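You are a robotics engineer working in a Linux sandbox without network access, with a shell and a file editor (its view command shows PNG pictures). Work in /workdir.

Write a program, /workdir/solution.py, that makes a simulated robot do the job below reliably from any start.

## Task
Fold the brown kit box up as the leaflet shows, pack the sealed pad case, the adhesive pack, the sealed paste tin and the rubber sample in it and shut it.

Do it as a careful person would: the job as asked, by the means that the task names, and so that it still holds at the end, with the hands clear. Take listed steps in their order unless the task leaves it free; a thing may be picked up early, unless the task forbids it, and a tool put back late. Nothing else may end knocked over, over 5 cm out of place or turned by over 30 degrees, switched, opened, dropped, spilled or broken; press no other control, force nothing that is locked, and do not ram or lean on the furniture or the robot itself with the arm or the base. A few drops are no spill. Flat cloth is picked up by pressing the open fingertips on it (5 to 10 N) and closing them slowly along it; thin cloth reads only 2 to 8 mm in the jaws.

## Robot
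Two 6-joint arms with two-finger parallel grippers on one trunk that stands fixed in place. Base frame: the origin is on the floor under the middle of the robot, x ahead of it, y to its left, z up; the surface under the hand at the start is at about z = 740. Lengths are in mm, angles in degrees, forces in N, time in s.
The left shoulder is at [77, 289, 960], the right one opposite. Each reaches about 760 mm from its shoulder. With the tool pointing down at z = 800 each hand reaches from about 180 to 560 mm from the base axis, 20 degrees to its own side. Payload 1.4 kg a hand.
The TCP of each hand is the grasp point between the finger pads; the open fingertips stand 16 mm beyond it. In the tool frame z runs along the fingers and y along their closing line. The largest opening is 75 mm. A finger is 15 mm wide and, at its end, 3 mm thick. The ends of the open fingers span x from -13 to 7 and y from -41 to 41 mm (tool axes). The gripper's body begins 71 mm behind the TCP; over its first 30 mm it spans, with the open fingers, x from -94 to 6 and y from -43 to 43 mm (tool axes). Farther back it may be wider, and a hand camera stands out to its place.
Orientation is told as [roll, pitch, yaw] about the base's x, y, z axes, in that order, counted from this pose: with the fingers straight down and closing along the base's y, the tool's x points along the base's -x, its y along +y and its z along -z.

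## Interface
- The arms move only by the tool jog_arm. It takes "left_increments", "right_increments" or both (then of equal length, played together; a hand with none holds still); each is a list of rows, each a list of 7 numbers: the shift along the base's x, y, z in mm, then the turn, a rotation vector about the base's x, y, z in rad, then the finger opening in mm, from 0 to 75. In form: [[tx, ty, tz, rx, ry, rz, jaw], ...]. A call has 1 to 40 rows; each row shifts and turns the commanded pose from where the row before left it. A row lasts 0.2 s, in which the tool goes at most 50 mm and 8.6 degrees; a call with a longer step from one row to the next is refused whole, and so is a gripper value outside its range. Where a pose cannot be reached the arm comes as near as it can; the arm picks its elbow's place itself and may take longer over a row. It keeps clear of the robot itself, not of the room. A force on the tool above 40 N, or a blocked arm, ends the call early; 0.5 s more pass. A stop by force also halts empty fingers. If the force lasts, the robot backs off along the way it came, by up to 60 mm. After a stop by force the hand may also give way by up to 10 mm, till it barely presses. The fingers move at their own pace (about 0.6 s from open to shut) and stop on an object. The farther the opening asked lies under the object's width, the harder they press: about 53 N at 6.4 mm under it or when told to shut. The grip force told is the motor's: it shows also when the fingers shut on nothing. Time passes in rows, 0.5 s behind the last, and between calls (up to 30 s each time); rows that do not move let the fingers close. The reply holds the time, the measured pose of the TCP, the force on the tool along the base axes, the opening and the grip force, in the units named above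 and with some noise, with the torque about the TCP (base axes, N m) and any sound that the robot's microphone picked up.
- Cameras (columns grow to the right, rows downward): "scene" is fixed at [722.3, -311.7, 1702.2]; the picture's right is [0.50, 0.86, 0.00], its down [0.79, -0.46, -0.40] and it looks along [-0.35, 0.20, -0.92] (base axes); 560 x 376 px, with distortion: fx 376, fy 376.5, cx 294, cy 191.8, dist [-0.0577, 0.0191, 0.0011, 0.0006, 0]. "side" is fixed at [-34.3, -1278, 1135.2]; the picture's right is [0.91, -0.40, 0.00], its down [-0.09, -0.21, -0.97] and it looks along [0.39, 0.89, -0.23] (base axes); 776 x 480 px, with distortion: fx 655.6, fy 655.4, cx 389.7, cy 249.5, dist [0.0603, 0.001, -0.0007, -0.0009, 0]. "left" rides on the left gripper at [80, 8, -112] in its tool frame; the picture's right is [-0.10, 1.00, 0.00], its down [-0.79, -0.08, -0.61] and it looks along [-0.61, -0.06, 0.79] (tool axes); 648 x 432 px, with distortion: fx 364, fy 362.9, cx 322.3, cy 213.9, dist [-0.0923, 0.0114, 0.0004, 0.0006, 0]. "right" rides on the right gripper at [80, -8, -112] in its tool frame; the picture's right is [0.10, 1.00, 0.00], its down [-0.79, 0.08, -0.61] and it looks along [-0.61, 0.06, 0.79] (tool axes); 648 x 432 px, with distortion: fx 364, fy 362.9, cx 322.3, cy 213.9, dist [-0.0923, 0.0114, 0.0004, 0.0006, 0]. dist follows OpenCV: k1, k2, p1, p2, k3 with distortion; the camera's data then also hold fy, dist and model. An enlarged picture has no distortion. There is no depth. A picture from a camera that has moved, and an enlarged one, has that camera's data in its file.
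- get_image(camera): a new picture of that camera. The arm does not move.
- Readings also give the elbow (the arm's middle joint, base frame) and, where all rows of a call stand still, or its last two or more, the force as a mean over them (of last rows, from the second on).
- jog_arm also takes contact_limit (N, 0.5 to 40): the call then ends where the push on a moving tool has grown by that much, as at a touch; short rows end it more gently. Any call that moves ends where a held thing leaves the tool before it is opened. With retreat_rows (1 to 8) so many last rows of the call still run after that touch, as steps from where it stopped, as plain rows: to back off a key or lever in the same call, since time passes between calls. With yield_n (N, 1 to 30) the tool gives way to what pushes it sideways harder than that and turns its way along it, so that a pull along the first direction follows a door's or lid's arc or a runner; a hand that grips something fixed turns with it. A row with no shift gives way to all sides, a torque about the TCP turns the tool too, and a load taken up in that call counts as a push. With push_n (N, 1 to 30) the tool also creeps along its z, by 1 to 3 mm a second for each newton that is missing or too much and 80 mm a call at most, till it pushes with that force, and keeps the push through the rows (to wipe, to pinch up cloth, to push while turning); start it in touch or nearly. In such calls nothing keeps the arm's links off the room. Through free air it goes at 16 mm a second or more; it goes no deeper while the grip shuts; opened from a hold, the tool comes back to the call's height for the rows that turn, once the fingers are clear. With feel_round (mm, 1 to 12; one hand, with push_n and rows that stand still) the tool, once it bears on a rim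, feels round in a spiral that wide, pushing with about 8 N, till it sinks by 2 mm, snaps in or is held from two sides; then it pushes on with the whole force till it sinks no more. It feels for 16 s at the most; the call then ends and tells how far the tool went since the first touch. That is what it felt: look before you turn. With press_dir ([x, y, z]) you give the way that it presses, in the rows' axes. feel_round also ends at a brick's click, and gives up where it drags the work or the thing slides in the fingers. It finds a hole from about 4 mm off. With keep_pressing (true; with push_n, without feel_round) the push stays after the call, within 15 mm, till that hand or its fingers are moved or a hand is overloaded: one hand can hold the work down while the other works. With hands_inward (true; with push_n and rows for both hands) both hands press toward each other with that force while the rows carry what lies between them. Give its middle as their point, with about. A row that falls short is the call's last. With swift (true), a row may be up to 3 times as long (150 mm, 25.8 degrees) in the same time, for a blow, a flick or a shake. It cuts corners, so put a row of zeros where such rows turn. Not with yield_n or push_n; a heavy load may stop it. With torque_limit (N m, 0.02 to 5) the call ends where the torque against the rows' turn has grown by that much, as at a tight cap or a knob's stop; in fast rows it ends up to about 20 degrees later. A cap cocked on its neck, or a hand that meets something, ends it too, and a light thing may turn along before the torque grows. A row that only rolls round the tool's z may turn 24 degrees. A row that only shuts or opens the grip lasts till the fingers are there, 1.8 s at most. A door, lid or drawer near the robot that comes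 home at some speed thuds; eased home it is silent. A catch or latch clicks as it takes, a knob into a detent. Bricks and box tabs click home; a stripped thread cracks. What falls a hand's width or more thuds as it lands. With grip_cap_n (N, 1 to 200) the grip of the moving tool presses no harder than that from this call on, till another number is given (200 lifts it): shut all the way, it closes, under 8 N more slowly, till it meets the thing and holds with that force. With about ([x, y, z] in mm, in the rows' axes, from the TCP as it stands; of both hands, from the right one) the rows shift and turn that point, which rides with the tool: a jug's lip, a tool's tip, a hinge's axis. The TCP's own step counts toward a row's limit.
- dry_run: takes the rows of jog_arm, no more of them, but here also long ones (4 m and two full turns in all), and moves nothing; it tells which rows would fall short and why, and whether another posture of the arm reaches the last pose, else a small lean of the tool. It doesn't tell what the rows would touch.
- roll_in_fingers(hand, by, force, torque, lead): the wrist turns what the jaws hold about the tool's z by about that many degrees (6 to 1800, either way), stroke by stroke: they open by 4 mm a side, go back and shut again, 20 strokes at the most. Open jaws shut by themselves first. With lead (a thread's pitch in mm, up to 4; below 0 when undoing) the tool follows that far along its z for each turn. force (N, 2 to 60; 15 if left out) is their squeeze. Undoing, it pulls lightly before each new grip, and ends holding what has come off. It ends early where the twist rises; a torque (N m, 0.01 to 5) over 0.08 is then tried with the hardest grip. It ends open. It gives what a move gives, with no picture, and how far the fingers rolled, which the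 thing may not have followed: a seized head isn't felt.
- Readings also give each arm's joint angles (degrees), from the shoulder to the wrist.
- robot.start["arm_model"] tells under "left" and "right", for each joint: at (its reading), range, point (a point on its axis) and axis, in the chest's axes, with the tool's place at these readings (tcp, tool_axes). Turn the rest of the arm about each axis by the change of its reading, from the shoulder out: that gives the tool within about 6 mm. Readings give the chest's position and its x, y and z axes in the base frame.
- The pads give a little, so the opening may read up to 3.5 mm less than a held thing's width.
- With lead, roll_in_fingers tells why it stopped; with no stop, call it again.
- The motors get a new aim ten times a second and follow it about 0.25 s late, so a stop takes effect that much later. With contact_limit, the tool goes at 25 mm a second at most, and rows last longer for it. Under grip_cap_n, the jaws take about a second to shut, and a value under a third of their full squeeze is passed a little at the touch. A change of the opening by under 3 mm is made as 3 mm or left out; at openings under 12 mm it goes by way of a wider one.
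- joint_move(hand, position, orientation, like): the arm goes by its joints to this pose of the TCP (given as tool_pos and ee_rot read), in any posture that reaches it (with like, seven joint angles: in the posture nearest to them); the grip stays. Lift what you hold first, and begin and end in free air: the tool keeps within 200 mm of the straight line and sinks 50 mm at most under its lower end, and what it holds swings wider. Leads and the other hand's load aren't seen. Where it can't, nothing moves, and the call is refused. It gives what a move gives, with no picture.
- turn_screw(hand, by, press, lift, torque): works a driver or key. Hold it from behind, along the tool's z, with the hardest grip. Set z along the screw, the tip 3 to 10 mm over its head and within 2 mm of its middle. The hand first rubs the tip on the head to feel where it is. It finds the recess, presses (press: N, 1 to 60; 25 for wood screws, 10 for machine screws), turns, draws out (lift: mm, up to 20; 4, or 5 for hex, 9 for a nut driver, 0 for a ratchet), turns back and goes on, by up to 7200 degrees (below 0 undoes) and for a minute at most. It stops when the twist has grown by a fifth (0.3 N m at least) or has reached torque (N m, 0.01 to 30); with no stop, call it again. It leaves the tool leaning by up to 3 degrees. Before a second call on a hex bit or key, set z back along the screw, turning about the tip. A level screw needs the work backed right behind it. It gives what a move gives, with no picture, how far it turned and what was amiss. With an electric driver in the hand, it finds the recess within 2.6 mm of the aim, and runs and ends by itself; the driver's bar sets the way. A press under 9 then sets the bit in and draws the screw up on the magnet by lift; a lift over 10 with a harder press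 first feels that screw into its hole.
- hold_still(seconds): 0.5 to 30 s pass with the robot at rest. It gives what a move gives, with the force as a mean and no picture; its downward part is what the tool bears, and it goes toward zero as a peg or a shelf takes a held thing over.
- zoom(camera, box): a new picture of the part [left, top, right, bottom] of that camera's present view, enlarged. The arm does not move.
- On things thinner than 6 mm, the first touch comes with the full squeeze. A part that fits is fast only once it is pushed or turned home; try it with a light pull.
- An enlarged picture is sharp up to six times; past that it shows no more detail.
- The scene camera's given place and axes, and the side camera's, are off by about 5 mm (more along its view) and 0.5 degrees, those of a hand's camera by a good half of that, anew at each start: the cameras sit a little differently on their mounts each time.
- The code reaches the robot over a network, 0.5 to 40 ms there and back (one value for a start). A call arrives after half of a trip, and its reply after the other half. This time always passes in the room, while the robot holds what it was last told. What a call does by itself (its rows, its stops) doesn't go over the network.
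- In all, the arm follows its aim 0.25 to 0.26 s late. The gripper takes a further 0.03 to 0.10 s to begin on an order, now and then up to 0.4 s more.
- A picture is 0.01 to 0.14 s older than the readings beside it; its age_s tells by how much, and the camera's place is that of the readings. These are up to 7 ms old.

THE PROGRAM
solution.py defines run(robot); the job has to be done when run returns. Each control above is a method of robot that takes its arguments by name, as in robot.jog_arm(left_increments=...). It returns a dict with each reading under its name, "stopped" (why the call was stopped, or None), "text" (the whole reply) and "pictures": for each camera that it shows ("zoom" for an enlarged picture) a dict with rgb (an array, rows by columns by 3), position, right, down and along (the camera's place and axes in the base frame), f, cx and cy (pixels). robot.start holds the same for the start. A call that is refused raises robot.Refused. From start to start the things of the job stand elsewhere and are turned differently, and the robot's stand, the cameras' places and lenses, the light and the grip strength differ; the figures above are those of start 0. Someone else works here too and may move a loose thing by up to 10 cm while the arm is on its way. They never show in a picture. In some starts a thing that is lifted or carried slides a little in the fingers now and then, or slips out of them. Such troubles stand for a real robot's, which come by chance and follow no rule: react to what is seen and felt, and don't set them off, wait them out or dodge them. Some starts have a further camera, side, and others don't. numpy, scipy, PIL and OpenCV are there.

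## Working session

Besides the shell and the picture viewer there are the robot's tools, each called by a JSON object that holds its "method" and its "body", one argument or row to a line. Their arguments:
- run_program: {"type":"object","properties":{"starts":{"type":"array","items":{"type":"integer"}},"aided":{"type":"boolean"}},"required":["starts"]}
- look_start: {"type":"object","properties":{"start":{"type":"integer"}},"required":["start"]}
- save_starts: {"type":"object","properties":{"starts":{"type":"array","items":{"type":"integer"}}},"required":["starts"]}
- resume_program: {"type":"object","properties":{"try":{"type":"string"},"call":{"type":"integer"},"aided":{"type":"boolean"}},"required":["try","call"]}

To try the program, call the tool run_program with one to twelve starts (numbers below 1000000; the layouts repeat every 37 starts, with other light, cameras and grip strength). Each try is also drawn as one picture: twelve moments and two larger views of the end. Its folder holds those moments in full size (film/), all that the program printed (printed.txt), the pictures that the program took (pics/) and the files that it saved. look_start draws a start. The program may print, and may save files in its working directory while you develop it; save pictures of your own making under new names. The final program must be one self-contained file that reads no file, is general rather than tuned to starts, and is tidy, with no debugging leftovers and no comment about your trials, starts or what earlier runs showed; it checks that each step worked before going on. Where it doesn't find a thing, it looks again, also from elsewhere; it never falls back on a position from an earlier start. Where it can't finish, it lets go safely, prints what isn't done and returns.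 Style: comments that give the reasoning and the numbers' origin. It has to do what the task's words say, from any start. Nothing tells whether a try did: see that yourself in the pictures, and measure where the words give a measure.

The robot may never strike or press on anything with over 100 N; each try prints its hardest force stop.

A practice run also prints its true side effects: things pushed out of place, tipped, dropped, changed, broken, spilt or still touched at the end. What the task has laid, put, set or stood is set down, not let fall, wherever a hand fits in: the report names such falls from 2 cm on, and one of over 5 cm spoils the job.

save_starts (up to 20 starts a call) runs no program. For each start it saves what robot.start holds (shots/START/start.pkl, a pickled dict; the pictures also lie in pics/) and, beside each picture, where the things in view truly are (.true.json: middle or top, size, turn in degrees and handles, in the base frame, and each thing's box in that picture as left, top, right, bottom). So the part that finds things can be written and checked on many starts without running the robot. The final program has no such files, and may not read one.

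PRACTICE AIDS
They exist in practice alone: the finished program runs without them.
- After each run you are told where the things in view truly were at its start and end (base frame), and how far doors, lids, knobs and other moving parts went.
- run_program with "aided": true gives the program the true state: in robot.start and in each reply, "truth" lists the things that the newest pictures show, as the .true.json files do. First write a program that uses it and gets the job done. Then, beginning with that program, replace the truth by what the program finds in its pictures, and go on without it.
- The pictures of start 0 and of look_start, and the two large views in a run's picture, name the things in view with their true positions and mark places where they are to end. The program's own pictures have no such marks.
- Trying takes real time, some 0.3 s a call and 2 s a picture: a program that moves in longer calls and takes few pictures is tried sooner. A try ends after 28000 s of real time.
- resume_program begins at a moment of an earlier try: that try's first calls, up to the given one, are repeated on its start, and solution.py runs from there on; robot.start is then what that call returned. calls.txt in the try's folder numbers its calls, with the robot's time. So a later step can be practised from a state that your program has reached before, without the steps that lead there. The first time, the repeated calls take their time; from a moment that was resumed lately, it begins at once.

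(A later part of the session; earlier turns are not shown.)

{"method": "run_program", "body": {
  "starts": [153,158,164,169,177,179,180,181,182,171,175,176],
  "aided": true
}}

```text
start 153: the program ran to its end; ended at 1513 s after 766 calls; force stops 1, the hardest at 40 N; side effects: none; picture: runs/107_start153/film.png
truly, at the start (base frame, mm): brown kit box middle [395.0, -190.0, 741.0], turned 165.0 degrees; sealed pad case middle [430.0, 73.0, 749.0], turned -163.0 degrees; brown kit box inside top [395.0, -192.0, 743.0], turned 165.0 degrees; adhesive pack middle [551.0, 139.0, 750.0], turned 76.0 degrees; sealed paste tin middle [329.0, 84.0, 749.0], turned 125.0 degrees; rubber sample middle [585.0, 33.0, 749.0], turned -10.0 degrees; brown kit box right side middle [281.0, -160.0, 741.0], turned to -0.0 degrees (shut 90.0, open 0.0); brown kit box right back ear middle [252.0, -269.0, 741.0], turned to 0.0 degrees (shut 90.0, open 0.0); brown kit box right front ear middle [310.0, -51.0, 741.0], turned to -0.0 degrees (shut 90.0, open 0.0); brown kit box back wall middle [366.0, -300.0, 741.0], turned to -0.0 degrees (shut 90.0, open 0.0); brown kit box front wall middle [425.0, -81.0, 741.0], turned to -0.0 degrees (shut 90.0, open 0.0); brown kit box wall top middle [432.0, -52.0, 741.0], turned to -0.0 degrees (shut 90.0, open 0.0); brown kit box inner wall middle [440.0, -24.0, 741.0], turned to -0.0 degrees (shut 90.0, open 0.0); brown kit box right lid wing middle [234.0, -380.0, 741.0], turned to 0.0 degrees (shut 90.0, open 0.0); brown kit box left side middle [510.0, -221.0, 741.0], turned to 0.0 degrees (shut 90.0, open 0.0); brown kit box lid middle [339.0, -404.0, 741.0], turned to 0.0 degrees (shut 90.0, open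 0.0)
truly, at the end (base frame, mm): brown kit box middle [367.0, -98.0, 741.0], turned -180.0 degrees; sealed pad case middle [322.0, -135.0, 752.0], turned 90.0 degrees; brown kit box inside top [367.0, -99.0, 743.0], turned -180.0 degrees; adhesive pack middle [403.0, -136.0, 753.0], turned 133.0 degrees; sealed paste tin middle [401.0, -64.0, 752.0], turned 74.0 degrees; rubber sample middle [325.0, -67.0, 752.0], turned -73.0 degrees; bored stopper middle [380.0, -618.0, 762.0], turned -90.0 degrees; bored stopper middle [380.0, -688.0, 762.0], turned -90.0 degrees; ageing tube middle [465.0, -618.0, 803.0], turned -90.0 degrees; ageing tube middle [465.0, -688.0, 803.0], turned -90.0 degrees; tube board middle [420.0, -688.0, 759.0], turned -90.0 degrees; bored stopper middle [380.0, -758.0, 762.0], turned -90.0 degrees; ageing tube middle [465.0, -758.0, 803.0], turned -90.0 degrees; brown kit box wall top middle [367.0, -14.0, 795.0], turned to 88.5 degrees (shut 90.0, open 0.0); brown kit box right front ear middle [304.0, -15.0, 768.0], turned to 89.6 degrees (shut 90.0, open 0.0); brown kit box right back ear middle [305.0, -180.0, 768.0], turned to 91.8 degrees (shut 90.0, open 0.0)
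truly, parts that move: brown kit box right side turns from 90 (shut) to 0 (open) degrees: -0 at the start, -0 to 114.1 on the way, 89.5 at the end; brown kit box right back ear turns from 90 (shut) to 0 (open) degrees: 0 at the start, -0.8 to 165.8 on the way, 91.8 at the end; brown kit box right front ear turns from 90 (shut) to 0 (open) degrees: -0 at the start, -1.2 to 148.6 on the way, 89.6 at the end; brown kit box back wall turns from 90 (shut) to 0 (open) degrees: -0 at the start, -1.4 to 90.5 on the way, 88.5 at the end; brown kit box front wall turns from 90 (shut) to 0 (open) degrees: -0 at the start, -1.2 to 90.5 on the way, 89.5 at the end; brown kit box wall top turns from 90 (shut) to 0 (open) degrees: -0 at the start, -0.1 to 98.3 on the way, 88.5 at the end; brown kit box inner wall turns from 90 (shut) to 0 (open) degrees: -0 at the start, -1.1 to 105.9 on the way, 90.8 at the end; brown kit box right lid wing turns from 90 (shut) to 0 (open) degrees: 0 at the start, 0 to 155.1 on the way, 91.5 at the end
DONE front=90 top=88 inner=91 back=88 lid=93 flap=87 near=90 nfe=90 nbe=92 nw=92 far=90 ffe=90 fbe=91 fw=96

start 158: the program ran to its end; ended at 1459 s after 779 calls; force stops 0; side effects: none; picture: runs/107_start158/film.png
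truly, at the start (base frame, mm): brown kit box middle [435.0, -178.0, 741.0], turned 176.0 degrees; sealed pad case middle [399.0, 112.0, 749.0], turned 16.0 degrees; brown kit box inside top [435.0, -179.0, 743.0], turned 176.0 degrees; adhesive pack middle [533.0, 130.0, 750.0], turned -118.0 degrees; sealed paste tin middle [428.0, 191.0, 749.0], turned 109.0 degrees; rubber sample middle [672.0, 111.0, 749.0], turned -36.0 degrees; brown kit box right side middle [317.0, -169.0, 741.0], turned to 0.0 degrees (shut 90.0, open 0.0); brown kit box right front ear middle [326.0, -57.0, 741.0], turned to -0.0 degrees (shut 90.0, open 0.0); brown kit box right back ear middle [309.0, -281.0, 741.0], turned to 0.0 degrees (shut 90.0, open 0.0); brown kit box front wall middle [443.0, -65.0, 741.0], turned to -0.0 degrees (shut 90.0, open 0.0); brown kit box back wall middle [426.0, -291.0, 741.0], turned to -0.0 degrees (shut 90.0, open 0.0); brown kit box wall top middle [446.0, -35.0, 741.0], turned to -0.0 degrees (shut 90.0, open 0.0); brown kit box inner wall middle [448.0, -6.0, 741.0], turned to -0.0 degrees (shut 90.0, open 0.0); brown kit box left side middle [553.0, -187.0, 741.0], turned to 0.0 degrees (shut 90.0, open 0.0); brown kit box left front ear middle [561.0, -74.0, 741.0], turned to -0.0 degrees (shut 90.0, open 0.0); brown kit box left back ear middle [544.0, -299.0, 741.0], turned to 0.0 degrees (shut 90.0, open 0.0)
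truly, at the end (base frame, mm): brown kit box middle [385.0, -68.0, 741.0], turned 180.0 degrees; sealed pad case middle [343.0, -100.0, 752.0], turned -90.0 degrees; brown kit box inside top [385.0, -70.0, 743.0], turned 180.0 degrees; adhesive pack middle [424.0, -106.0, 753.0], turned 135.0 degrees; sealed paste tin middle [421.0, -35.0, 752.0], turned 102.0 degrees; rubber sample middle [344.0, -37.0, 752.0], turned -95.0 degrees; bored stopper middle [430.0, -568.0, 762.0], turned -90.0 degrees; bored stopper middle [430.0, -638.0, 762.0], turned -90.0 degrees; ageing tube middle [515.0, -568.0, 803.0], turned -90.0 degrees; bored stopper middle [430.0, -708.0, 762.0], turned -90.0 degrees; ageing tube middle [515.0, -638.0, 803.0], turned -90.0 degrees; tube board middle [470.0, -638.0, 759.0], turned -90.0 degrees; brown kit box right front ear middle [323.0, 16.0, 768.0], turned to 89.6 degrees (shut 90.0, open 0.0); ageing tube middle [515.0, -708.0, 803.0], turned -90.0 degrees; brown kit box wall top middle [385.0, 16.0, 794.0], turned to 91.4 degrees (shut 90.0, open 0.0); brown kit box front wall middle [385.0, 19.0, 768.0], turned to 89.5 degrees (shut 90.0, open 0.0)
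truly, parts that move: brown kit box right side turns from 90 (shut) to 0 (open) degrees: 0 at the start, 0 to 124.1 on the way, 90.2 at the end; brown kit box right front ear turns from 90 (shut) to 0 (open) degrees: -0 at the start, -0 to 151 on the way, 89.6 at the end; brown kit box right back ear turns from 90 (shut) to 0 (open) degrees: 0 at the start, -0.6 to 164.5 on the way, 89.5 at the end; brown kit box front wall turns from 90 (shut) to 0 (open) degrees: -0 at the start, -0.3 to 90.5 on the way, 89.5 at the end; brown kit box back wall turns from 90 (shut) to 0 (open) degrees: -0 at the start, -2.2 to 90.5 on the way, 87.8 at the end; brown kit box wall top turns from 90 (shut) to 0 (open) degrees: -0 at the start, -0 to 98.4 on the way, 91.4 at the end; brown kit box inner wall turns from 90 (shut) to 0 (open) degrees: -0 at the start, -1.2 to 100.3 on the way, 87.8 at the end; brown kit box left side turns from 90 (shut) to 0 (open) degrees: 0 at the start, 0 to 149.1 on the way, 89.7 at the end
DONE front=90 top=91 inner=88 back=88 lid=94 flap=85 near=90 nfe=90 nbe=90 nw=98 far=90 ffe=90 fbe=90 fw=98

start 164: the program ran to its end; ended at 1638 s after 876 calls; force stops 2, the hardest at 40 N; side effects: none; picture: runs/107_start164/film.png
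truly, at the start (base frame, mm): brown kit box middle [397.0, -194.0, 741.0], turned 180.0 degrees; sealed pad case middle [445.0, 61.0, 749.0], turned 17.0 degrees; brown kit box inside top [397.0, -196.0, 743.0], turned 180.0 degrees; adhesive pack middle [576.0, 88.0, 750.0], turned 80.0 degrees; sealed paste tin middle [350.0, 85.0, 749.0], turned 73.0 degrees; rubber sample middle [282.0, 67.0, 749.0], turned 94.0 degrees; brown kit box right side middle [279.0, -194.0, 741.0], turned to 0.0 degrees (shut 90.0, open 0.0); brown kit box right back ear middle [278.0, -306.0, 741.0], turned to 0.0 degrees (shut 90.0, open 0.0); brown kit box back wall middle [396.0, -308.0, 741.0], turned to -0.0 degrees (shut 90.0, open 0.0); brown kit box right front ear middle [279.0, -81.0, 741.0], turned to -0.0 degrees (shut 90.0, open 0.0); brown kit box front wall middle [397.0, -81.0, 741.0], turned to -0.0 degrees (shut 90.0, open 0.0); brown kit box wall top middle [397.0, -51.0, 741.0], turned to -0.0 degrees (shut 90.0, open 0.0); brown kit box left side middle [515.0, -195.0, 741.0], turned to 0.0 degrees (shut 90.0, open 0.0); brown kit box inner wall middle [397.0, -22.0, 741.0], turned to -0.0 degrees (shut 90.0, open 0.0); brown kit box left back ear middle [514.0, -307.0, 741.0], turned to 0.0 degrees (shut 90.0, open 0.0); brown kit box right lid wing middle [288.0, -419.0, 741.0], turned to 0.0 degrees (shut 90.0, open 0.0)
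truly, at the end (base frame, mm): brown kit box middle [360.0, -101.0, 741.0], turned 179.0 degrees; sealed pad case middle [318.0, -134.0, 752.0], turned -91.0 degrees; brown kit box inside top [360.0, -103.0, 743.0], turned 179.0 degrees; adhesive pack middle [402.0, -71.0, 753.0], turned 134.0 degrees; sealed paste tin middle [396.0, -153.0, 752.0], turned 110.0 degrees; rubber sample middle [316.0, -64.0, 752.0], turned 126.0 degrees; bored stopper middle [380.0, -618.0, 762.0], turned -90.0 degrees; bored stopper middle [380.0, -688.0, 762.0], turned -90.0 degrees; ageing tube middle [465.0, -618.0, 803.0], turned -90.0 degrees; ageing tube middle [465.0, -688.0, 803.0], turned -90.0 degrees; tube board middle [420.0, -688.0, 759.0], turned -90.0 degrees; bored stopper middle [380.0, -758.0, 762.0], turned -90.0 degrees; ageing tube middle [465.0, -758.0, 803.0], turned -90.0 degrees; brown kit box right back ear middle [297.0, -183.0, 768.0], turned to 91.4 degrees (shut 90.0, open 0.0); brown kit box wall top middle [361.0, -18.0, 794.0], turned to 91.8 degrees (shut 90.0, open 0.0); brown kit box right front ear middle [299.0, -17.0, 768.0], turned to 89.6 degrees (shut 90.0, open 0.0)
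truly, parts that move: brown kit box right side turns from 90 (shut) to 0 (open) degrees: 0 at the start, 0 to 115.7 on the way, 89.7 at the end; brown kit box right back ear turns from 90 (shut) to 0 (open) degrees: 0 at the start, -0.5 to 166.9 on the way, 91.4 at the end; brown kit box back wall turns from 90 (shut) to 0 (open) degrees: -0 at the start, -1.6 to 90.5 on the way, 87.9 at the end; brown kit box right front ear turns from 90 (shut) to 0 (open) degrees: -0 at the start, -0 to 150.1 on the way, 89.6 at the end; brown kit box front wall turns from 90 (shut) to 0 (open) degrees: -0 at the start, -0.2 to 90.5 on the way, 89.5 at the end; brown kit box wall top turns from 90 (shut) to 0 (open) degrees: -0 at the start, -0.1 to 97.9 on the way, 91.8 at the end; brown kit box left side turns from 90 (shut) to 0 (open) degrees: 0 at the start, 0 to 148.7 on the way, 89.7 at the end; brown kit box inner wall turns from 90 (shut) to 0 (open) degrees: -0 at the start, -1.4 to 109.7 on the way, 87.5 at the end
DONE front=90 top=92 inner=88 back=88 lid=94 flap=86 near=90 nfe=90 nbe=91 nw=98 far=90 ffe=90 fbe=92 fw=98

start 169: the program ran to its end; ended at 1701 s after 828 calls; force stops 0; side effects: none; picture: runs/107_start169/film.png
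truly, at the start (base frame, mm): brown kit box middle [432.0, -239.0, 741.0], turned 170.0 degrees; sealed pad case middle [430.0, 61.0, 749.0], turned 137.0 degrees; brown kit box inside top [431.0, -241.0, 743.0], turned 170.0 degrees; adhesive pack middle [551.0, 1.0, 750.0], turned 138.0 degrees; sealed paste tin middle [329.0, 17.0, 749.0], turned 84.0 degrees; rubber sample middle [334.0, 94.0, 749.0], turned -6.0 degrees; brown kit box right side middle [315.0, -218.0, 741.0], turned to 0.0 degrees (shut 90.0, open 0.0); brown kit box back wall middle [412.0, -351.0, 741.0], turned to -0.0 degrees (shut 90.0, open 0.0); brown kit box right back ear middle [296.0, -329.0, 741.0], turned to 0.0 degrees (shut 90.0, open 0.0); brown kit box front wall middle [451.0, -127.0, 741.0], turned to -0.0 degrees (shut 90.0, open 0.0); brown kit box right front ear middle [335.0, -108.0, 741.0], turned to -0.0 degrees (shut 90.0, open 0.0); brown kit box wall top middle [456.0, -98.0, 741.0], turned to -0.0 degrees (shut 90.0, open 0.0); brown kit box left side middle [548.0, -259.0, 741.0], turned to 0.0 degrees (shut 90.0, open 0.0); brown kit box left back ear middle [528.0, -370.0, 741.0], turned to 0.0 degrees (shut 90.0, open 0.0); brown kit box inner wall middle [462.0, -69.0, 741.0], turned to -0.0 degrees (shut 90.0, open 0.0); brown kit box lid middle [393.0, -457.0, 741.0], turned to 0.0 degrees (shut 90.0, open 0.0)
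truly, at the end (base frame, mm): brown kit box middle [327.0, -95.0, 741.0], turned 179.0 degrees; sealed pad case middle [283.0, -124.0, 752.0], turned 90.0 degrees; brown kit box inside top [327.0, -97.0, 743.0], turned 179.0 degrees; adhesive pack middle [363.0, -60.0, 753.0], turned 89.0 degrees; sealed paste tin middle [364.0, -134.0, 752.0], turned 79.0 degrees; rubber sample middle [284.0, -61.0, 752.0], turned -37.0 degrees; bored stopper middle [380.0, -668.0, 762.0], turned -90.0 degrees; ageing tube middle [465.0, -668.0, 803.0], turned -90.0 degrees; bored stopper middle [380.0, -738.0, 762.0], turned -90.0 degrees; ageing tube middle [465.0, -738.0, 803.0], turned -90.0 degrees; tube board middle [420.0, -738.0, 759.0], turned -90.0 degrees; bored stopper middle [380.0, -808.0, 762.0], turned -90.0 degrees; brown kit box wall top middle [328.0, -11.0, 794.0], turned to 92.1 degrees (shut 90.0, open 0.0); brown kit box right back ear middle [263.0, -177.0, 768.0], turned to 89.5 degrees (shut 90.0, open 0.0); brown kit box right front ear middle [266.0, -10.0, 768.0], turned to 89.6 degrees (shut 90.0, open 0.0); brown kit box front wall middle [328.0, -8.0, 768.0], turned to 89.5 degrees (shut 90.0, open 0.0)
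truly, parts that move: brown kit box right side turns from 90 (shut) to 0 (open) degrees: 0 at the start, 0 to 120.4 on the way, 90.8 at the end; brown kit box back wall turns from 90 (shut) to 0 (open) degrees: -0 at the start, -1.5 to 90.7 on the way, 87.8 at the end; brown kit box right back ear turns from 90 (shut) to 0 (open) degrees: 0 at the start, 0 to 166.4 on the way, 89.5 at the end; brown kit box front wall turns from 90 (shut) to 0 (open) degrees: -0 at the start, -0.4 to 90.5 on the way, 89.5 at the end; brown kit box right front ear turns from 90 (shut) to 0 (open) degrees: -0 at the start, -0.7 to 148.8 on the way, 89.6 at the end; brown kit box wall top turns from 90 (shut) to 0 (open) degrees: -0 at the start, -0 to 98.4 on the way, 92.1 at the end; brown kit box left side turns from 90 (shut) to 0 (open) degrees: 0 at the start, 0 to 149 on the way, 90.8 at the end; brown kit box left back ear turns from 90 (shut) to 0 (open) degrees: 0 at the start, -31 to 160.7 on the way, 89.5 at the end
DONE front=90 top=92 inner=87 back=88 lid=95 flap=85 near=91 nfe=90 nbe=90 nw=94 far=91 ffe=90 fbe=90 fw=93

start 177: the program ran to its end; ended at 1578 s after 839 calls; force stops 2, the hardest at 40 N; side effects: none; picture: runs/107_start177/film.png
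truly, at the start (base frame, mm): brown kit box middle [475.0, -53.0, 741.0], turned -176.0 degrees; sealed pad case middle [564.0, 198.0, 749.0], turned -162.0 degrees; brown kit box inside top [475.0, -55.0, 743.0], turned -176.0 degrees; adhesive pack middle [663.0, 242.0, 750.0], turned -79.0 degrees; sealed paste tin middle [439.0, 271.0, 749.0], turned 13.0 degrees; rubber sample middle [439.0, 186.0, 749.0], turned 134.0 degrees; brown kit box right side middle [357.0, -62.0, 741.0], turned to 0.0 degrees (shut 90.0, open 0.0); brown kit box right front ear middle [349.0, 51.0, 741.0], turned to -0.0 degrees (shut 90.0, open 0.0); brown kit box right back ear middle [365.0, -174.0, 741.0], turned to 0.0 degrees (shut 90.0, open 0.0); brown kit box inner wall middle [462.0, 119.0, 741.0], turned to -0.0 degrees (shut 90.0, open 0.0); brown kit box front wall middle [467.0, 60.0, 741.0], turned to -0.0 degrees (shut 90.0, open 0.0); brown kit box wall top middle [465.0, 89.0, 741.0], turned to -0.0 degrees (shut 90.0, open 0.0); brown kit box back wall middle [482.0, -166.0, 741.0], turned to -0.0 degrees (shut 90.0, open 0.0); brown kit box right lid wing middle [383.0, -285.0, 741.0], turned to 0.0 degrees (shut 90.0, open 0.0); brown kit box lid middle [490.0, -274.0, 741.0], turned to 0.0 degrees (shut 90.0, open 0.0); brown kit box left side middle [592.0, -45.0, 741.0], turned to 0.0 degrees (shut 90.0, open 0.0)
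truly, at the end (base frame, mm): brown kit box middle [441.0, -20.0, 741.0], turned 179.0 degrees; sealed pad case middle [399.0, -58.0, 752.0], turned 155.0 degrees; brown kit box inside top [441.0, -21.0, 743.0], turned 179.0 degrees; adhesive pack middle [477.0, -60.0, 753.0], turned -47.0 degrees; sealed paste tin middle [478.0, 15.0, 752.0], turned -53.0 degrees; rubber sample middle [399.0, 13.0, 752.0], turned 108.0 degrees; bored stopper middle [430.0, -538.0, 762.0], turned -90.0 degrees; bored stopper middle [430.0, -468.0, 762.0], turned -90.0 degrees; bored stopper middle [430.0, -608.0, 762.0], turned -90.0 degrees; ageing tube middle [515.0, -538.0, 803.0], turned -90.0 degrees; ageing tube middle [515.0, -468.0, 803.0], turned -90.0 degrees; tube board middle [470.0, -538.0, 759.0], turned -90.0 degrees; ageing tube middle [515.0, -608.0, 803.0], turned -90.0 degrees; brown kit box right front ear middle [381.0, 65.0, 768.0], turned to 89.6 degrees (shut 90.0, open 0.0); brown kit box wall top middle [443.0, 64.0, 795.0], turned to 89.8 degrees (shut 90.0, open 0.0); brown kit box front wall middle [443.0, 67.0, 768.0], turned to 89.5 degrees (shut 90.0, open 0.0)
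truly, parts that move: brown kit box right side turns from 90 (shut) to 0 (open) degrees: 0 at the start, 0 to 112.1 on the way, 89.6 at the end; brown kit box right front ear turns from 90 (shut) to 0 (open) degrees: -0 at the start, -0 to 151 on the way, 89.6 at the end; brown kit box right back ear turns from 90 (shut) to 0 (open) degrees: 0 at the start, 0 to 163.8 on the way, 92.2 at the end; brown kit box inner wall turns from 90 (shut) to 0 (open) degrees: -0 at the start, -0.9 to 109.6 on the way, 89.4 at the end; brown kit box front wall turns from 90 (shut) to 0 (open) degrees: -0 at the start, -0.3 to 90.6 on the way, 89.5 at the end; brown kit box wall top turns from 90 (shut) to 0 (open) degrees: -0 at the start, -0 to 98.4 on the way, 89.8 at the end; brown kit box back wall turns from 90 (shut) to 0 (open) degrees: -0 at the start, -2.3 to 90.5 on the way, 88.7 at the end; brown kit box right lid wing turns from 90 (shut) to 0 (open) degrees: 0 at the start, 0 to 166.8 on the way, 99.1 at the end
DONE front=90 top=90 inner=89 back=89 lid=93 flap=86 near=90 nfe=90 nbe=92 nw=99 far=90 ffe=90 fbe=92 fw=97

start 179: the program ran to its end; ended at 1861 s after 988 calls; force stops 2, the hardest at 40 N; side effects: none; picture: runs/107_start179/film.png
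truly, at the start (base frame, mm): brown kit box middle [380.0, -146.0, 741.0], turned 176.0 degrees; sealed pad case middle [418.0, 90.0, 749.0], turned -123.0 degrees; brown kit box inside top [380.0, -148.0, 743.0], turned 176.0 degrees; adhesive pack middle [290.0, 137.0, 750.0], turned -70.0 degrees; sealed paste tin middle [588.0, 136.0, 749.0], turned -30.0 degrees; rubber sample middle [509.0, 174.0, 749.0], turned -164.0 degrees; brown kit box right side middle [262.0, -137.0, 741.0], turned to -0.0 degrees (shut 90.0, open 0.0); brown kit box right front ear middle [271.0, -25.0, 741.0], turned to -0.0 degrees (shut 90.0, open 0.0); brown kit box front wall middle [389.0, -33.0, 741.0], turned to -0.0 degrees (shut 90.0, open 0.0); brown kit box right back ear middle [254.0, -249.0, 741.0], turned to 0.0 degrees (shut 90.0, open 0.0); brown kit box back wall middle [372.0, -259.0, 741.0], turned to -0.0 degrees (shut 90.0, open 0.0); brown kit box wall top middle [391.0, -3.0, 741.0], turned to -0.0 degrees (shut 90.0, open 0.0); brown kit box inner wall middle [393.0, 26.0, 741.0], turned to -0.0 degrees (shut 90.0, open 0.0); brown kit box left side middle [498.0, -155.0, 741.0], turned to 0.0 degrees (shut 90.0, open 0.0); brown kit box left front ear middle [506.0, -43.0, 741.0], turned to -0.0 degrees (shut 90.0, open 0.0); brown kit box left back ear middle [489.0, -267.0, 741.0], turned to 0.0 degrees (shut 90.0, open 0.0)
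truly, at the end (base frame, mm): brown kit box middle [379.0, -12.0, 741.0], turned 168.0 degrees; sealed pad case middle [408.0, -50.0, 752.0], turned -103.0 degrees; brown kit box inside top [378.0, -13.0, 743.0], turned 168.0 degrees; adhesive pack middle [419.0, 11.0, 753.0], turned -12.0 degrees; sealed paste tin middle [329.0, -38.0, 752.0], turned -78.0 degrees; rubber sample middle [342.0, 29.0, 752.0], turned 126.0 degrees; bored stopper middle [380.0, -568.0, 762.0], turned -90.0 degrees; bored stopper middle [380.0, -638.0, 762.0], turned -90.0 degrees; ageing tube middle [465.0, -568.0, 803.0], turned -90.0 degrees; ageing tube middle [465.0, -638.0, 803.0], turned -90.0 degrees; bored stopper middle [380.0, -708.0, 762.0], turned -90.0 degrees; tube board middle [420.0, -638.0, 759.0], turned -90.0 degrees; brown kit box right front ear middle [336.0, 83.0, 768.0], turned to 89.6 degrees (shut 90.0, open 0.0); ageing tube middle [465.0, -708.0, 803.0], turned -90.0 degrees; brown kit box wall top middle [396.0, 70.0, 795.0], turned to 89.4 degrees (shut 90.0, open 0.0); brown kit box front wall middle [397.0, 73.0, 768.0], turned to 89.5 degrees (shut 90.0, open 0.0)
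truly, parts that move: brown kit box right side turns from 90 (shut) to 0 (open) degrees: -0 at the start, -0 to 128.3 on the way, 90.1 at the end; brown kit box right front ear turns from 90 (shut) to 0 (open) degrees: -0 at the start, -0 to 151 on the way, 89.6 at the end; brown kit box front wall turns from 90 (shut) to 0 (open) degrees: -0 at the start, -0.3 to 90.6 on the way, 89.5 at the end; brown kit box right back ear turns from 90 (shut) to 0 (open) degrees: 0 at the start, -0.7 to 165.7 on the way, 90.6 at the end; brown kit box back wall turns from 90 (shut) to 0 (open) degrees: -0 at the start, -2.2 to 90.5 on the way, 87.8 at the end; brown kit box wall top turns from 90 (shut) to 0 (open) degrees: -0 at the start, -0.1 to 98.5 on the way, 89.4 at the end; brown kit box inner wall turns from 90 (shut) to 0 (open) degrees: -0 at the start, -1.2 to 110.8 on the way, 89.8 at the end; brown kit box left side turns from 90 (shut) to 0 (open) degrees: 0 at the start, 0 to 146.7 on the way, 89.5 at the end
DONE front=90 top=89 inner=90 back=88 lid=94 flap=86 near=90 nfe=90 nbe=91 nw=95 far=90 ffe=90 fbe=90 fw=98

start 180: the program ran to its end; ended at 1780 s after 940 calls; force stops 2, the hardest at 40 N; side effects: none; picture: runs/107_start180/film.png
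truly, at the start (base frame, mm): brown kit box middle [421.0, -223.0, 741.0], turned -177.0 degrees; sealed pad case middle [496.0, 28.0, 749.0], turned -20.0 degrees; brown kit box inside top [421.0, -225.0, 743.0], turned -177.0 degrees; adhesive pack middle [583.0, 109.0, 750.0], turned -16.0 degrees; sealed paste tin middle [406.0, 83.0, 749.0], turned 94.0 degrees; rubber sample middle [342.0, 51.0, 749.0], turned -106.0 degrees; brown kit box right side middle [303.0, -230.0, 741.0], turned to -0.0 degrees (shut 90.0, open 0.0); brown kit box right front ear middle [297.0, -118.0, 741.0], turned to -0.0 degrees (shut 90.0, open 0.0); brown kit box front wall middle [415.0, -110.0, 741.0], turned to -0.0 degrees (shut 90.0, open 0.0); brown kit box wall top middle [413.0, -81.0, 741.0], turned to -0.0 degrees (shut 90.0, open 0.0); brown kit box inner wall middle [411.0, -51.0, 741.0], turned to -0.0 degrees (shut 90.0, open 0.0); brown kit box right back ear middle [310.0, -343.0, 741.0], turned to 0.0 degrees (shut 90.0, open 0.0); brown kit box back wall middle [428.0, -337.0, 741.0], turned to -0.0 degrees (shut 90.0, open 0.0); brown kit box left side middle [539.0, -217.0, 741.0], turned to 0.0 degrees (shut 90.0, open 0.0); brown kit box left front ear middle [532.0, -104.0, 741.0], turned to -0.0 degrees (shut 90.0, open 0.0); brown kit box left back ear middle [545.0, -329.0, 741.0], turned to 0.0 degrees (shut 90.0, open 0.0)
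truly, at the end (base frame, mm): brown kit box middle [359.0, -130.0, 741.0], turned 179.0 degrees; sealed pad case middle [318.0, -166.0, 752.0], turned -91.0 degrees; brown kit box inside top [359.0, -132.0, 743.0], turned 179.0 degrees; adhesive pack middle [397.0, -99.0, 753.0], turned -46.0 degrees; sealed paste tin middle [316.0, -95.0, 752.0], turned 57.0 degrees; rubber sample middle [390.0, -175.0, 752.0], turned -158.0 degrees; bored stopper middle [430.0, -618.0, 762.0], turned -90.0 degrees; bored stopper middle [430.0, -688.0, 762.0], turned -90.0 degrees; ageing tube middle [515.0, -618.0, 803.0], turned -90.0 degrees; bored stopper middle [430.0, -758.0, 762.0], turned -90.0 degrees; ageing tube middle [515.0, -688.0, 803.0], turned -90.0 degrees; tube board middle [470.0, -688.0, 759.0], turned -90.0 degrees; brown kit box right back ear middle [295.0, -211.0, 768.0], turned to 91.7 degrees (shut 90.0, open 0.0); brown kit box back wall middle [357.0, -217.0, 768.0], turned to 88.0 degrees (shut 90.0, open 0.0); ageing tube middle [515.0, -758.0, 803.0], turned -90.0 degrees; brown kit box left back ear middle [419.0, -214.0, 768.0], turned to 90.7 degrees (shut 90.0, open 0.0)
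truly, parts that move: brown kit box right side turns from 90 (shut) to 0 (open) degrees: -0 at the start, -0 to 114.1 on the way, 89.7 at the end; brown kit box right front ear turns from 90 (shut) to 0 (open) degrees: -0 at the start, -0.6 to 148.4 on the way, 89.6 at the end; brown kit box front wall turns from 90 (shut) to 0 (open) degrees: -0 at the start, -0.3 to 90.5 on the way, 89.5 at the end; brown kit box wall top turns from 90 (shut) to 0 (open) degrees: -0 at the start, -0.1 to 98 on the way, 89.7 at the end; brown kit box inner wall turns from 90 (shut) to 0 (open) degrees: -0 at the start, -1.4 to 108.6 on the way, 89.5 at the end; brown kit box right back ear turns from 90 (shut) to 0 (open) degrees: 0 at the start, -0.2 to 165.8 on the way, 91.7 at the end; brown kit box back wall turns from 90 (shut) to 0 (open) degrees: -0 at the start, -2.1 to 90.5 on the way, 88 at the end; brown kit box left side turns from 90 (shut) to 0 (open) degrees: 0 at the start, 0 to 145.8 on the way, 89.9 at the end
DONE front=90 top=90 inner=90 back=88 lid=94 flap=86 near=90 nfe=90 nbe=92 nw=90 far=90 ffe=90 fbe=91 fw=94

start 181: the program ran to its end; ended at 1515 s after 791 calls; force stops 1, the hardest at 40 N; side effects: none; picture: runs/107_start181/film.png
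truly, at the start (base frame, mm): brown kit box middle [395.0, -208.0, 741.0], turned 160.0 degrees; sealed pad case middle [507.0, 35.0, 749.0], turned 76.0 degrees; brown kit box inside top [395.0, -210.0, 743.0], turned 160.0 degrees; adhesive pack middle [636.0, 83.0, 750.0], turned -141.0 degrees; sealed paste tin middle [348.0, 70.0, 749.0], turned -6.0 degrees; rubber sample middle [280.0, 130.0, 749.0], turned 110.0 degrees; brown kit box right side middle [284.0, -168.0, 741.0], turned to -0.0 degrees (shut 90.0, open 0.0); brown kit box right front ear middle [323.0, -62.0, 741.0], turned to -0.0 degrees (shut 90.0, open 0.0); brown kit box right back ear middle [246.0, -273.0, 741.0], turned to 0.0 degrees (shut 90.0, open 0.0); brown kit box inner wall middle [455.0, -46.0, 741.0], turned to -0.0 degrees (shut 90.0, open 0.0); brown kit box front wall middle [434.0, -102.0, 741.0], turned to -0.0 degrees (shut 90.0, open 0.0); brown kit box back wall middle [357.0, -315.0, 741.0], turned to -0.0 degrees (shut 90.0, open 0.0); brown kit box wall top middle [445.0, -74.0, 741.0], turned to -0.0 degrees (shut 90.0, open 0.0); brown kit box right lid wing middle [217.0, -382.0, 741.0], turned to 0.0 degrees (shut 90.0, open 0.0); brown kit box left side middle [506.0, -249.0, 741.0], turned to 0.0 degrees (shut 90.0, open 0.0); brown kit box lid middle [320.0, -416.0, 741.0], turned to -0.0 degrees (shut 90.0, open 0.0)
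truly, at the end (base frame, mm): brown kit box middle [331.0, -97.0, 741.0], turned 180.0 degrees; sealed pad case middle [367.0, -133.0, 752.0], turned 44.0 degrees; brown kit box inside top [331.0, -99.0, 743.0], turned 180.0 degrees; adhesive pack middle [288.0, -134.0, 753.0], turned 90.0 degrees; sealed paste tin middle [370.0, -61.0, 752.0], turned -58.0 degrees; rubber sample middle [288.0, -66.0, 752.0], turned 111.0 degrees; bored stopper middle [380.0, -618.0, 762.0], turned -90.0 degrees; bored stopper middle [380.0, -688.0, 762.0], turned -90.0 degrees; ageing tube middle [465.0, -618.0, 803.0], turned -90.0 degrees; ageing tube middle [465.0, -688.0, 803.0], turned -90.0 degrees; tube board middle [420.0, -688.0, 759.0], turned -90.0 degrees; bored stopper middle [380.0, -758.0, 762.0], turned -90.0 degrees; ageing tube middle [465.0, -758.0, 803.0], turned -90.0 degrees; brown kit box right back ear middle [268.0, -179.0, 768.0], turned to 91.9 degrees (shut 90.0, open 0.0); brown kit box back wall middle [330.0, -185.0, 768.0], turned to 87.9 degrees (shut 90.0, open 0.0); brown kit box wall top middle [332.0, -14.0, 795.0], turned to 90.1 degrees (shut 90.0, open 0.0)
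truly, parts that move: brown kit box right side turns from 90 (shut) to 0 (open) degrees: -0 at the start, -0 to 117.5 on the way, 89.5 at the end; brown kit box right front ear turns from 90 (shut) to 0 (open) degrees: -0 at the start, -1.9 to 150.6 on the way, 89.6 at the end; brown kit box right back ear turns from 90 (shut) to 0 (open) degrees: 0 at the start, -0.6 to 166.1 on the way, 91.9 at the end; brown kit box inner wall turns from 90 (shut) to 0 (open) degrees: -0 at the start, -0.1 to 109.1 on the way, 89.1 at the end; brown kit box front wall turns from 90 (shut) to 0 (open) degrees: -0 at the start, -0.2 to 90.6 on the way, 89.5 at the end; brown kit box back wall turns from 90 (shut) to 0 (open) degrees: -0 at the start, -1.5 to 90.5 on the way, 87.9 at the end; brown kit box wall top turns from 90 (shut) to 0 (open) degrees: -0 at the start, -0.1 to 98.5 on the way, 90.1 at the end; brown kit box right lid wing turns from 90 (shut) to 0 (open) degrees: 0 at the start, 0 to 162.8 on the way, 97.1 at the end
DONE front=90 top=90 inner=89 back=88 lid=93 flap=87 near=90 nfe=90 nbe=92 nw=97 far=90 ffe=90 fbe=92 fw=96

start 182: the program ran to its end; ended at 1458 s after 761 calls; force stops 0; side effects: none; picture: runs/107_start182/film.png
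truly, at the start (base frame, mm): brown kit box middle [414.0, -182.0, 741.0], turned 180.0 degrees; sealed pad case middle [451.0, 66.0, 749.0], turned -91.0 degrees; brown kit box inside top [414.0, -183.0, 743.0], turned 180.0 degrees; adhesive pack middle [369.0, 106.0, 750.0], turned 78.0 degrees; sealed paste tin middle [290.0, 124.0, 749.0], turned -57.0 degrees; rubber sample middle [479.0, 168.0, 749.0], turned 69.0 degrees; brown kit box right front ear middle [296.0, -69.0, 741.0], turned to -0.0 degrees (shut 90.0, open 0.0); brown kit box right side middle [296.0, -182.0, 741.0], turned to 0.0 degrees (shut 90.0, open 0.0); brown kit box front wall middle [414.0, -68.0, 741.0], turned to -0.0 degrees (shut 90.0, open 0.0); brown kit box wall top middle [414.0, -38.0, 741.0], turned to -0.0 degrees (shut 90.0, open 0.0); brown kit box inner wall middle [414.0, -9.0, 741.0], turned to -0.0 degrees (shut 90.0, open 0.0); brown kit box right back ear middle [296.0, -294.0, 741.0], turned to 0.0 degrees (shut 90.0, open 0.0); brown kit box back wall middle [414.0, -295.0, 741.0], turned to -0.0 degrees (shut 90.0, open 0.0); brown kit box left front ear middle [532.0, -69.0, 741.0], turned to -0.0 degrees (shut 90.0, open 0.0); brown kit box left side middle [532.0, -182.0, 741.0], turned to 0.0 degrees (shut 90.0, open 0.0); brown kit box left back ear middle [532.0, -294.0, 741.0], turned to 0.0 degrees (shut 90.0, open 0.0)
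truly, at the end (base frame, mm): brown kit box middle [382.0, -91.0, 741.0], turned 179.0 degrees; sealed pad case middle [339.0, -125.0, 752.0], turned -91.0 degrees; brown kit box inside top [382.0, -92.0, 743.0], turned 179.0 degrees; adhesive pack middle [417.0, -132.0, 753.0], turned 0.0 degrees; sealed paste tin middle [416.0, -57.0, 752.0], turned -13.0 degrees; rubber sample middle [340.0, -58.0, 752.0], turned 41.0 degrees; bored stopper middle [380.0, -568.0, 762.0], turned -90.0 degrees; bored stopper middle [380.0, -638.0, 762.0], turned -90.0 degrees; ageing tube middle [465.0, -568.0, 803.0], turned -90.0 degrees; ageing tube middle [465.0, -638.0, 803.0], turned -90.0 degrees; bored stopper middle [380.0, -708.0, 762.0], turned -90.0 degrees; tube board middle [420.0, -638.0, 759.0], turned -90.0 degrees; ageing tube middle [465.0, -708.0, 803.0], turned -90.0 degrees; brown kit box right front ear middle [321.0, -7.0, 768.0], turned to 89.6 degrees (shut 90.0, open 0.0); brown kit box wall top middle [383.0, -7.0, 795.0], turned to 86.4 degrees (shut 90.0, open 0.0); brown kit box right back ear middle [319.0, -174.0, 768.0], turned to 89.5 degrees (shut 90.0, open 0.0)
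truly, parts that move: brown kit box right front ear turns from 90 (shut) to 0 (open) degrees: -0 at the start, -0.1 to 151.1 on the way, 89.6 at the end; brown kit box right side turns from 90 (shut) to 0 (open) degrees: 0 at the start, 0 to 128.9 on the way, 89.7 at the end; brown kit box front wall turns from 90 (shut) to 0 (open) degrees: -0 at the start, -0.2 to 90.6 on the way, 89.5 at the end; brown kit box wall top turns from 90 (shut) to 0 (open) degrees: -0 at the start, -0.1 to 89.3 on the way, 86.4 at the end; brown kit box inner wall turns from 90 (shut) to 0 (open) degrees: -0 at the start, -1.3 to 111 on the way, 92.8 at the end; brown kit box right back ear turns from 90 (shut) to 0 (open) degrees: 0 at the start, -0.9 to 164.9 on the way, 89.5 at the end; brown kit box back wall turns from 90 (shut) to 0 (open) degrees: -0 at the start, -2.2 to 90.5 on the way, 87.8 at the end; brown kit box left front ear turns from 90 (shut) to 0 (open) degrees: -0 at the start, -22.7 to 150.1 on the way, 89.6 at the end
DONE front=90 top=86 inner=93 back=88 lid=94 flap=85 near=90 nfe=90 nbe=90 nw=97 far=90 ffe=90 fbe=90 fw=96

start 171: the program ran to its end; ended at 1592 s after 827 calls; force stops 0; side effects: none; picture: runs/107_start171/film.png
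truly, at the start (base frame, mm): brown kit box middle [490.0, -192.0, 741.0], turned -178.0 degrees; sealed pad case middle [528.0, 65.0, 749.0], turned -178.0 degrees; brown kit box inside top [490.0, -194.0, 743.0], turned -178.0 degrees; adhesive pack middle [661.0, 81.0, 750.0], turned 33.0 degrees; sealed paste tin middle [648.0, 171.0, 749.0], turned 44.0 degrees; rubber sample middle [438.0, 61.0, 749.0], turned -13.0 degrees; brown kit box right side middle [372.0, -197.0, 741.0], turned to 0.0 degrees (shut 90.0, open 0.0); brown kit box right front ear middle [368.0, -85.0, 741.0], turned to -0.0 degrees (shut 90.0, open 0.0); brown kit box right back ear middle [377.0, -309.0, 741.0], turned to 0.0 degrees (shut 90.0, open 0.0); brown kit box front wall middle [486.0, -79.0, 741.0], turned to -0.0 degrees (shut 90.0, open 0.0); brown kit box back wall middle [495.0, -306.0, 741.0], turned to -0.0 degrees (shut 90.0, open 0.0); brown kit box wall top middle [485.0, -49.0, 741.0], turned to -0.0 degrees (shut 90.0, open 0.0); brown kit box inner wall middle [484.0, -20.0, 741.0], turned to -0.0 degrees (shut 90.0, open 0.0); brown kit box right lid wing middle [391.0, -421.0, 741.0], turned to 0.0 degrees (shut 90.0, open 0.0); brown kit box left side middle [608.0, -188.0, 741.0], turned to 0.0 degrees (shut 90.0, open 0.0); brown kit box lid middle [499.0, -414.0, 741.0], turned to 0.0 degrees (shut 90.0, open 0.0)
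truly, at the end (base frame, mm): brown kit box middle [410.0, -107.0, 741.0], turned 179.0 degrees; sealed pad case middle [366.0, -140.0, 752.0], turned 89.0 degrees; brown kit box inside top [409.0, -109.0, 743.0], turned 179.0 degrees; adhesive pack middle [444.0, -74.0, 753.0], turned -46.0 degrees; sealed paste tin middle [443.0, -146.0, 752.0], turned 10.0 degrees; rubber sample middle [370.0, -80.0, 752.0], turned -22.0 degrees; bored stopper middle [480.0, -618.0, 762.0], turned -90.0 degrees; bored stopper middle [480.0, -688.0, 762.0], turned -90.0 degrees; ageing tube middle [565.0, -618.0, 803.0], turned -90.0 degrees; bored stopper middle [480.0, -758.0, 762.0], turned -90.0 degrees; ageing tube middle [565.0, -688.0, 803.0], turned -90.0 degrees; tube board middle [520.0, -688.0, 759.0], turned -90.0 degrees; brown kit box right back ear middle [346.0, -189.0, 768.0], turned to 89.6 degrees (shut 90.0, open 0.0); brown kit box right front ear middle [349.0, -22.0, 768.0], turned to 89.6 degrees (shut 90.0, open 0.0); brown kit box wall top middle [411.0, -23.0, 795.0], turned to 88.4 degrees (shut 90.0, open 0.0); brown kit box back wall middle [408.0, -194.0, 768.0], turned to 87.8 degrees (shut 90.0, open 0.0)
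truly, parts that move: brown kit box right side turns from 90 (shut) to 0 (open) degrees: 0 at the start, 0 to 117.1 on the way, 90.3 at the end; brown kit box right front ear turns from 90 (shut) to 0 (open) degrees: -0 at the start, -1 to 148.4 on the way, 89.6 at the end; brown kit box right back ear turns from 90 (shut) to 0 (open) degrees: 0 at the start, 0 to 165.3 on the way, 89.6 at the end; brown kit box front wall turns from 90 (shut) to 0 (open) degrees: -0 at the start, -0.3 to 90.5 on the way, 89.5 at the end; brown kit box back wall turns from 90 (shut) to 0 (open) degrees: -0 at the start, -1.7 to 90.6 on the way, 87.8 at the end; brown kit box wall top turns from 90 (shut) to 0 (open) degrees: -0 at the start, -0 to 98 on the way, 88.4 at the end; brown kit box inner wall turns from 90 (shut) to 0 (open) degrees: -0 at the start, -1.4 to 111 on the way, 90.9 at the end; brown kit box right lid wing turns from 90 (shut) to 0 (open) degrees: 0 at the start, 0 to 163.3 on the way, 96 at the end
DONE front=90 top=88 inner=91 back=88 lid=94 flap=85 near=90 nfe=90 nbe=90 nw=96 far=90 ffe=90 fbe=90 fw=97

start 175: the program ran to its end; ended at 2418 s after 1080 calls; force stops 1, the hardest at 40 N; side effects: none; picture: runs/107_start175/film.png
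truly, at the start (base frame, mm): brown kit box middle [498.0, -229.0, 741.0], turned 156.0 degrees; sealed pad case middle [506.0, 41.0, 749.0], turned -11.0 degrees; brown kit box inside top [497.0, -231.0, 743.0], turned 156.0 degrees; adhesive pack middle [625.0, 90.0, 750.0], turned -74.0 degrees; sealed paste tin middle [421.0, 51.0, 749.0], turned -6.0 degrees; rubber sample middle [390.0, 137.0, 749.0], turned 82.0 degrees; brown kit box right back ear middle [345.0, -284.0, 741.0], turned to 0.0 degrees (shut 90.0, open 0.0); brown kit box right side middle [390.0, -181.0, 741.0], turned to 0.0 degrees (shut 90.0, open 0.0); brown kit box back wall middle [452.0, -333.0, 741.0], turned to -0.0 degrees (shut 90.0, open 0.0); brown kit box right lid wing middle [308.0, -391.0, 741.0], turned to 0.0 degrees (shut 90.0, open 0.0); brown kit box right front ear middle [436.0, -79.0, 741.0], turned to -0.0 degrees (shut 90.0, open 0.0); brown kit box lid middle [408.0, -432.0, 741.0], turned to -0.0 degrees (shut 90.0, open 0.0); brown kit box front wall middle [544.0, -126.0, 741.0], turned to -0.0 degrees (shut 90.0, open 0.0); brown kit box wall top middle [556.0, -99.0, 741.0], turned to -0.0 degrees (shut 90.0, open 0.0); brown kit box left back ear middle [560.0, -380.0, 741.0], turned to 0.0 degrees (shut 90.0, open 0.0); brown kit box inner wall middle [568.0, -72.0, 741.0], turned to -0.0 degrees (shut 90.0, open 0.0)
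truly, at the end (base frame, mm): brown kit box middle [433.0, -27.0, 741.0], turned -158.0 degrees; sealed pad case middle [380.0, -6.0, 752.0], turned -46.0 degrees; brown kit box inside top [434.0, -28.0, 743.0], turned -158.0 degrees; adhesive pack middle [481.0, -49.0, 753.0], turned -158.0 degrees; sealed paste tin middle [400.0, -70.0, 752.0], turned -19.0 degrees; rubber sample middle [447.0, 27.0, 752.0], turned 88.0 degrees; bored stopper middle [480.0, -618.0, 762.0], turned -90.0 degrees; bored stopper middle [480.0, -688.0, 762.0], turned -90.0 degrees; brown kit box wall top middle [402.0, 51.0, 795.0], turned to 85.3 degrees (shut 90.0, open 0.0); brown kit box front wall middle [401.0, 54.0, 768.0], turned to 89.5 degrees (shut 90.0, open 0.0); brown kit box inner wall middle [404.0, 47.0, 769.0], turned to 93.9 degrees (shut 90.0, open 0.0); brown kit box right front ear middle [344.0, 27.0, 769.0], turned to 89.6 degrees (shut 90.0, open 0.0); brown kit box left front ear middle [460.0, 74.0, 769.0], turned to 89.6 degrees (shut 90.0, open 0.0); ageing tube middle [565.0, -618.0, 803.0], turned -90.0 degrees; bored stopper middle [480.0, -758.0, 762.0], turned -90.0 degrees; ageing tube middle [565.0, -688.0, 803.0], turned -90.0 degrees
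truly, parts that move: brown kit box right back ear turns from 90 (shut) to 0 (open) degrees: 0 at the start, 0 to 165.9 on the way, 98.5 at the end; brown kit box right side turns from 90 (shut) to 0 (open) degrees: 0 at the start, 0 to 116.4 on the way, 88.9 at the end; brown kit box back wall turns from 90 (shut) to 0 (open) degrees: -0 at the start, -2.2 to 90.5 on the way, 53 at the end; brown kit box right lid wing turns from 90 (shut) to 0 (open) degrees: 0 at the start, 0 to 157.2 on the way, 86.3 at the end; brown kit box right front ear turns from 90 (shut) to 0 (open) degrees: -0 at the start, -0 to 149 on the way, 89.6 at the end; brown kit box lid turns from 90 (shut) to 0 (open) degrees: -0 at the start, -1.6 to 90 on the way, 56 at the end; brown kit box front wall turns from 90 (shut) to 0 (open) degrees: -0 at the start, -1.5 to 90.5 on the way, 89.5 at the end; brown kit box wall top turns from 90 (shut) to 0 (open) degrees: -0 at the start, -0.1 to 98 on the way, 85.3 at the end
STOP shut the lid no room for the hands (lid)

start 176: the program ran to its end; ended at 1335 s after 718 calls; force stops 0; side effects: none; picture: runs/107_start176/film.png
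truly, at the start (base frame, mm): brown kit box middle [410.0, -86.0, 741.0], turned -175.0 degrees; sealed pad case middle [635.0, 190.0, 749.0], turned -23.0 degrees; brown kit box inside top [410.0, -88.0, 743.0], turned -175.0 degrees; adhesive pack middle [467.0, 186.0, 750.0], turned -124.0 degrees; sealed paste tin middle [330.0, 158.0, 749.0], turned -53.0 degrees; rubber sample middle [335.0, 227.0, 749.0], turned 5.0 degrees; brown kit box right side middle [292.0, -95.0, 741.0], turned to 0.0 degrees (shut 90.0, open 0.0); brown kit box right back ear middle [301.0, -207.0, 741.0], turned to 0.0 degrees (shut 90.0, open 0.0); brown kit box right front ear middle [283.0, 17.0, 741.0], turned to -0.0 degrees (shut 90.0, open 0.0); brown kit box back wall middle [419.0, -199.0, 741.0], turned to -0.0 degrees (shut 90.0, open 0.0); brown kit box front wall middle [401.0, 27.0, 741.0], turned to -0.0 degrees (shut 90.0, open 0.0); brown kit box wall top middle [399.0, 57.0, 741.0], turned to -0.0 degrees (shut 90.0, open 0.0); brown kit box inner wall middle [396.0, 86.0, 741.0], turned to -0.0 degrees (shut 90.0, open 0.0); brown kit box left side middle [528.0, -77.0, 741.0], turned to 0.0 degrees (shut 90.0, open 0.0); brown kit box right lid wing middle [320.0, -318.0, 741.0], turned to 0.0 degrees (shut 90.0, open 0.0); brown kit box lid middle [427.0, -306.0, 741.0], turned to 0.0 degrees (shut 90.0, open 0.0)
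truly, at the end (base frame, mm): brown kit box middle [424.0, -24.0, 741.0], turned 156.0 degrees; sealed pad case middle [472.0, -10.0, 752.0], turned 49.0 degrees; brown kit box inside top [424.0, -25.0, 743.0], turned 156.0 degrees; adhesive pack middle [438.0, -72.0, 753.0], turned 156.0 degrees; sealed paste tin middle [369.0, -32.0, 752.0], turned -142.0 degrees; rubber sample middle [394.0, 26.0, 752.0], turned -57.0 degrees; bored stopper middle [380.0, -518.0, 762.0], turned -90.0 degrees; bored stopper middle [380.0, -588.0, 762.0], turned -90.0 degrees; bored stopper middle [380.0, -658.0, 762.0], turned -90.0 degrees; ageing tube middle [465.0, -518.0, 803.0], turned -90.0 degrees; ageing tube middle [465.0, -588.0, 803.0], turned -90.0 degrees; tube board middle [420.0, -588.0, 759.0], turned -90.0 degrees; ageing tube middle [465.0, -658.0, 803.0], turned -90.0 degrees; brown kit box right front ear middle [402.0, 78.0, 768.0], turned to 89.6 degrees (shut 90.0, open 0.0); brown kit box wall top middle [459.0, 53.0, 795.0], turned to 90.4 degrees (shut 90.0, open 0.0); brown kit box right side middle [341.0, 14.0, 768.0], turned to 89.5 degrees (shut 90.0, open 0.0)
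truly, parts that move: brown kit box right side turns from 90 (shut) to 0 (open) degrees: 0 at the start, 0 to 122.5 on the way, 89.5 at the end; brown kit box right back ear turns from 90 (shut) to 0 (open) degrees: 0 at the start, -0.4 to 166.5 on the way, 90.6 at the end; brown kit box right front ear turns from 90 (shut) to 0 (open) degrees: -0 at the start, -0 to 151.2 on the way, 89.6 at the end; brown kit box back wall turns from 90 (shut) to 0 (open) degrees: -0 at the start, -2.6 to 90.5 on the way, 87.8 at the end; brown kit box front wall turns from 90 (shut) to 0 (open) degrees: -0 at the start, -0.2 to 90.5 on the way, 89.5 at the end; brown kit box wall top turns from 90 (shut) to 0 (open) degrees: -0 at the start, -0.1 to 98.4 on the way, 90.4 at the end; brown kit box inner wall turns from 90 (shut) to 0 (open) degrees: -0 at the start, -0 to 110.5 on the way, 88.9 at the end; brown kit box left side turns from 90 (shut) to 0 (open) degrees: 0 at the start, 0 to 145.5 on the way, 89.5 at the end
DONE front=90 top=90 inner=89 back=88 lid=94 flap=86 near=90 nfe=90 nbe=91 nw=95 far=90 ffe=90 fbe=90 fw=98
```

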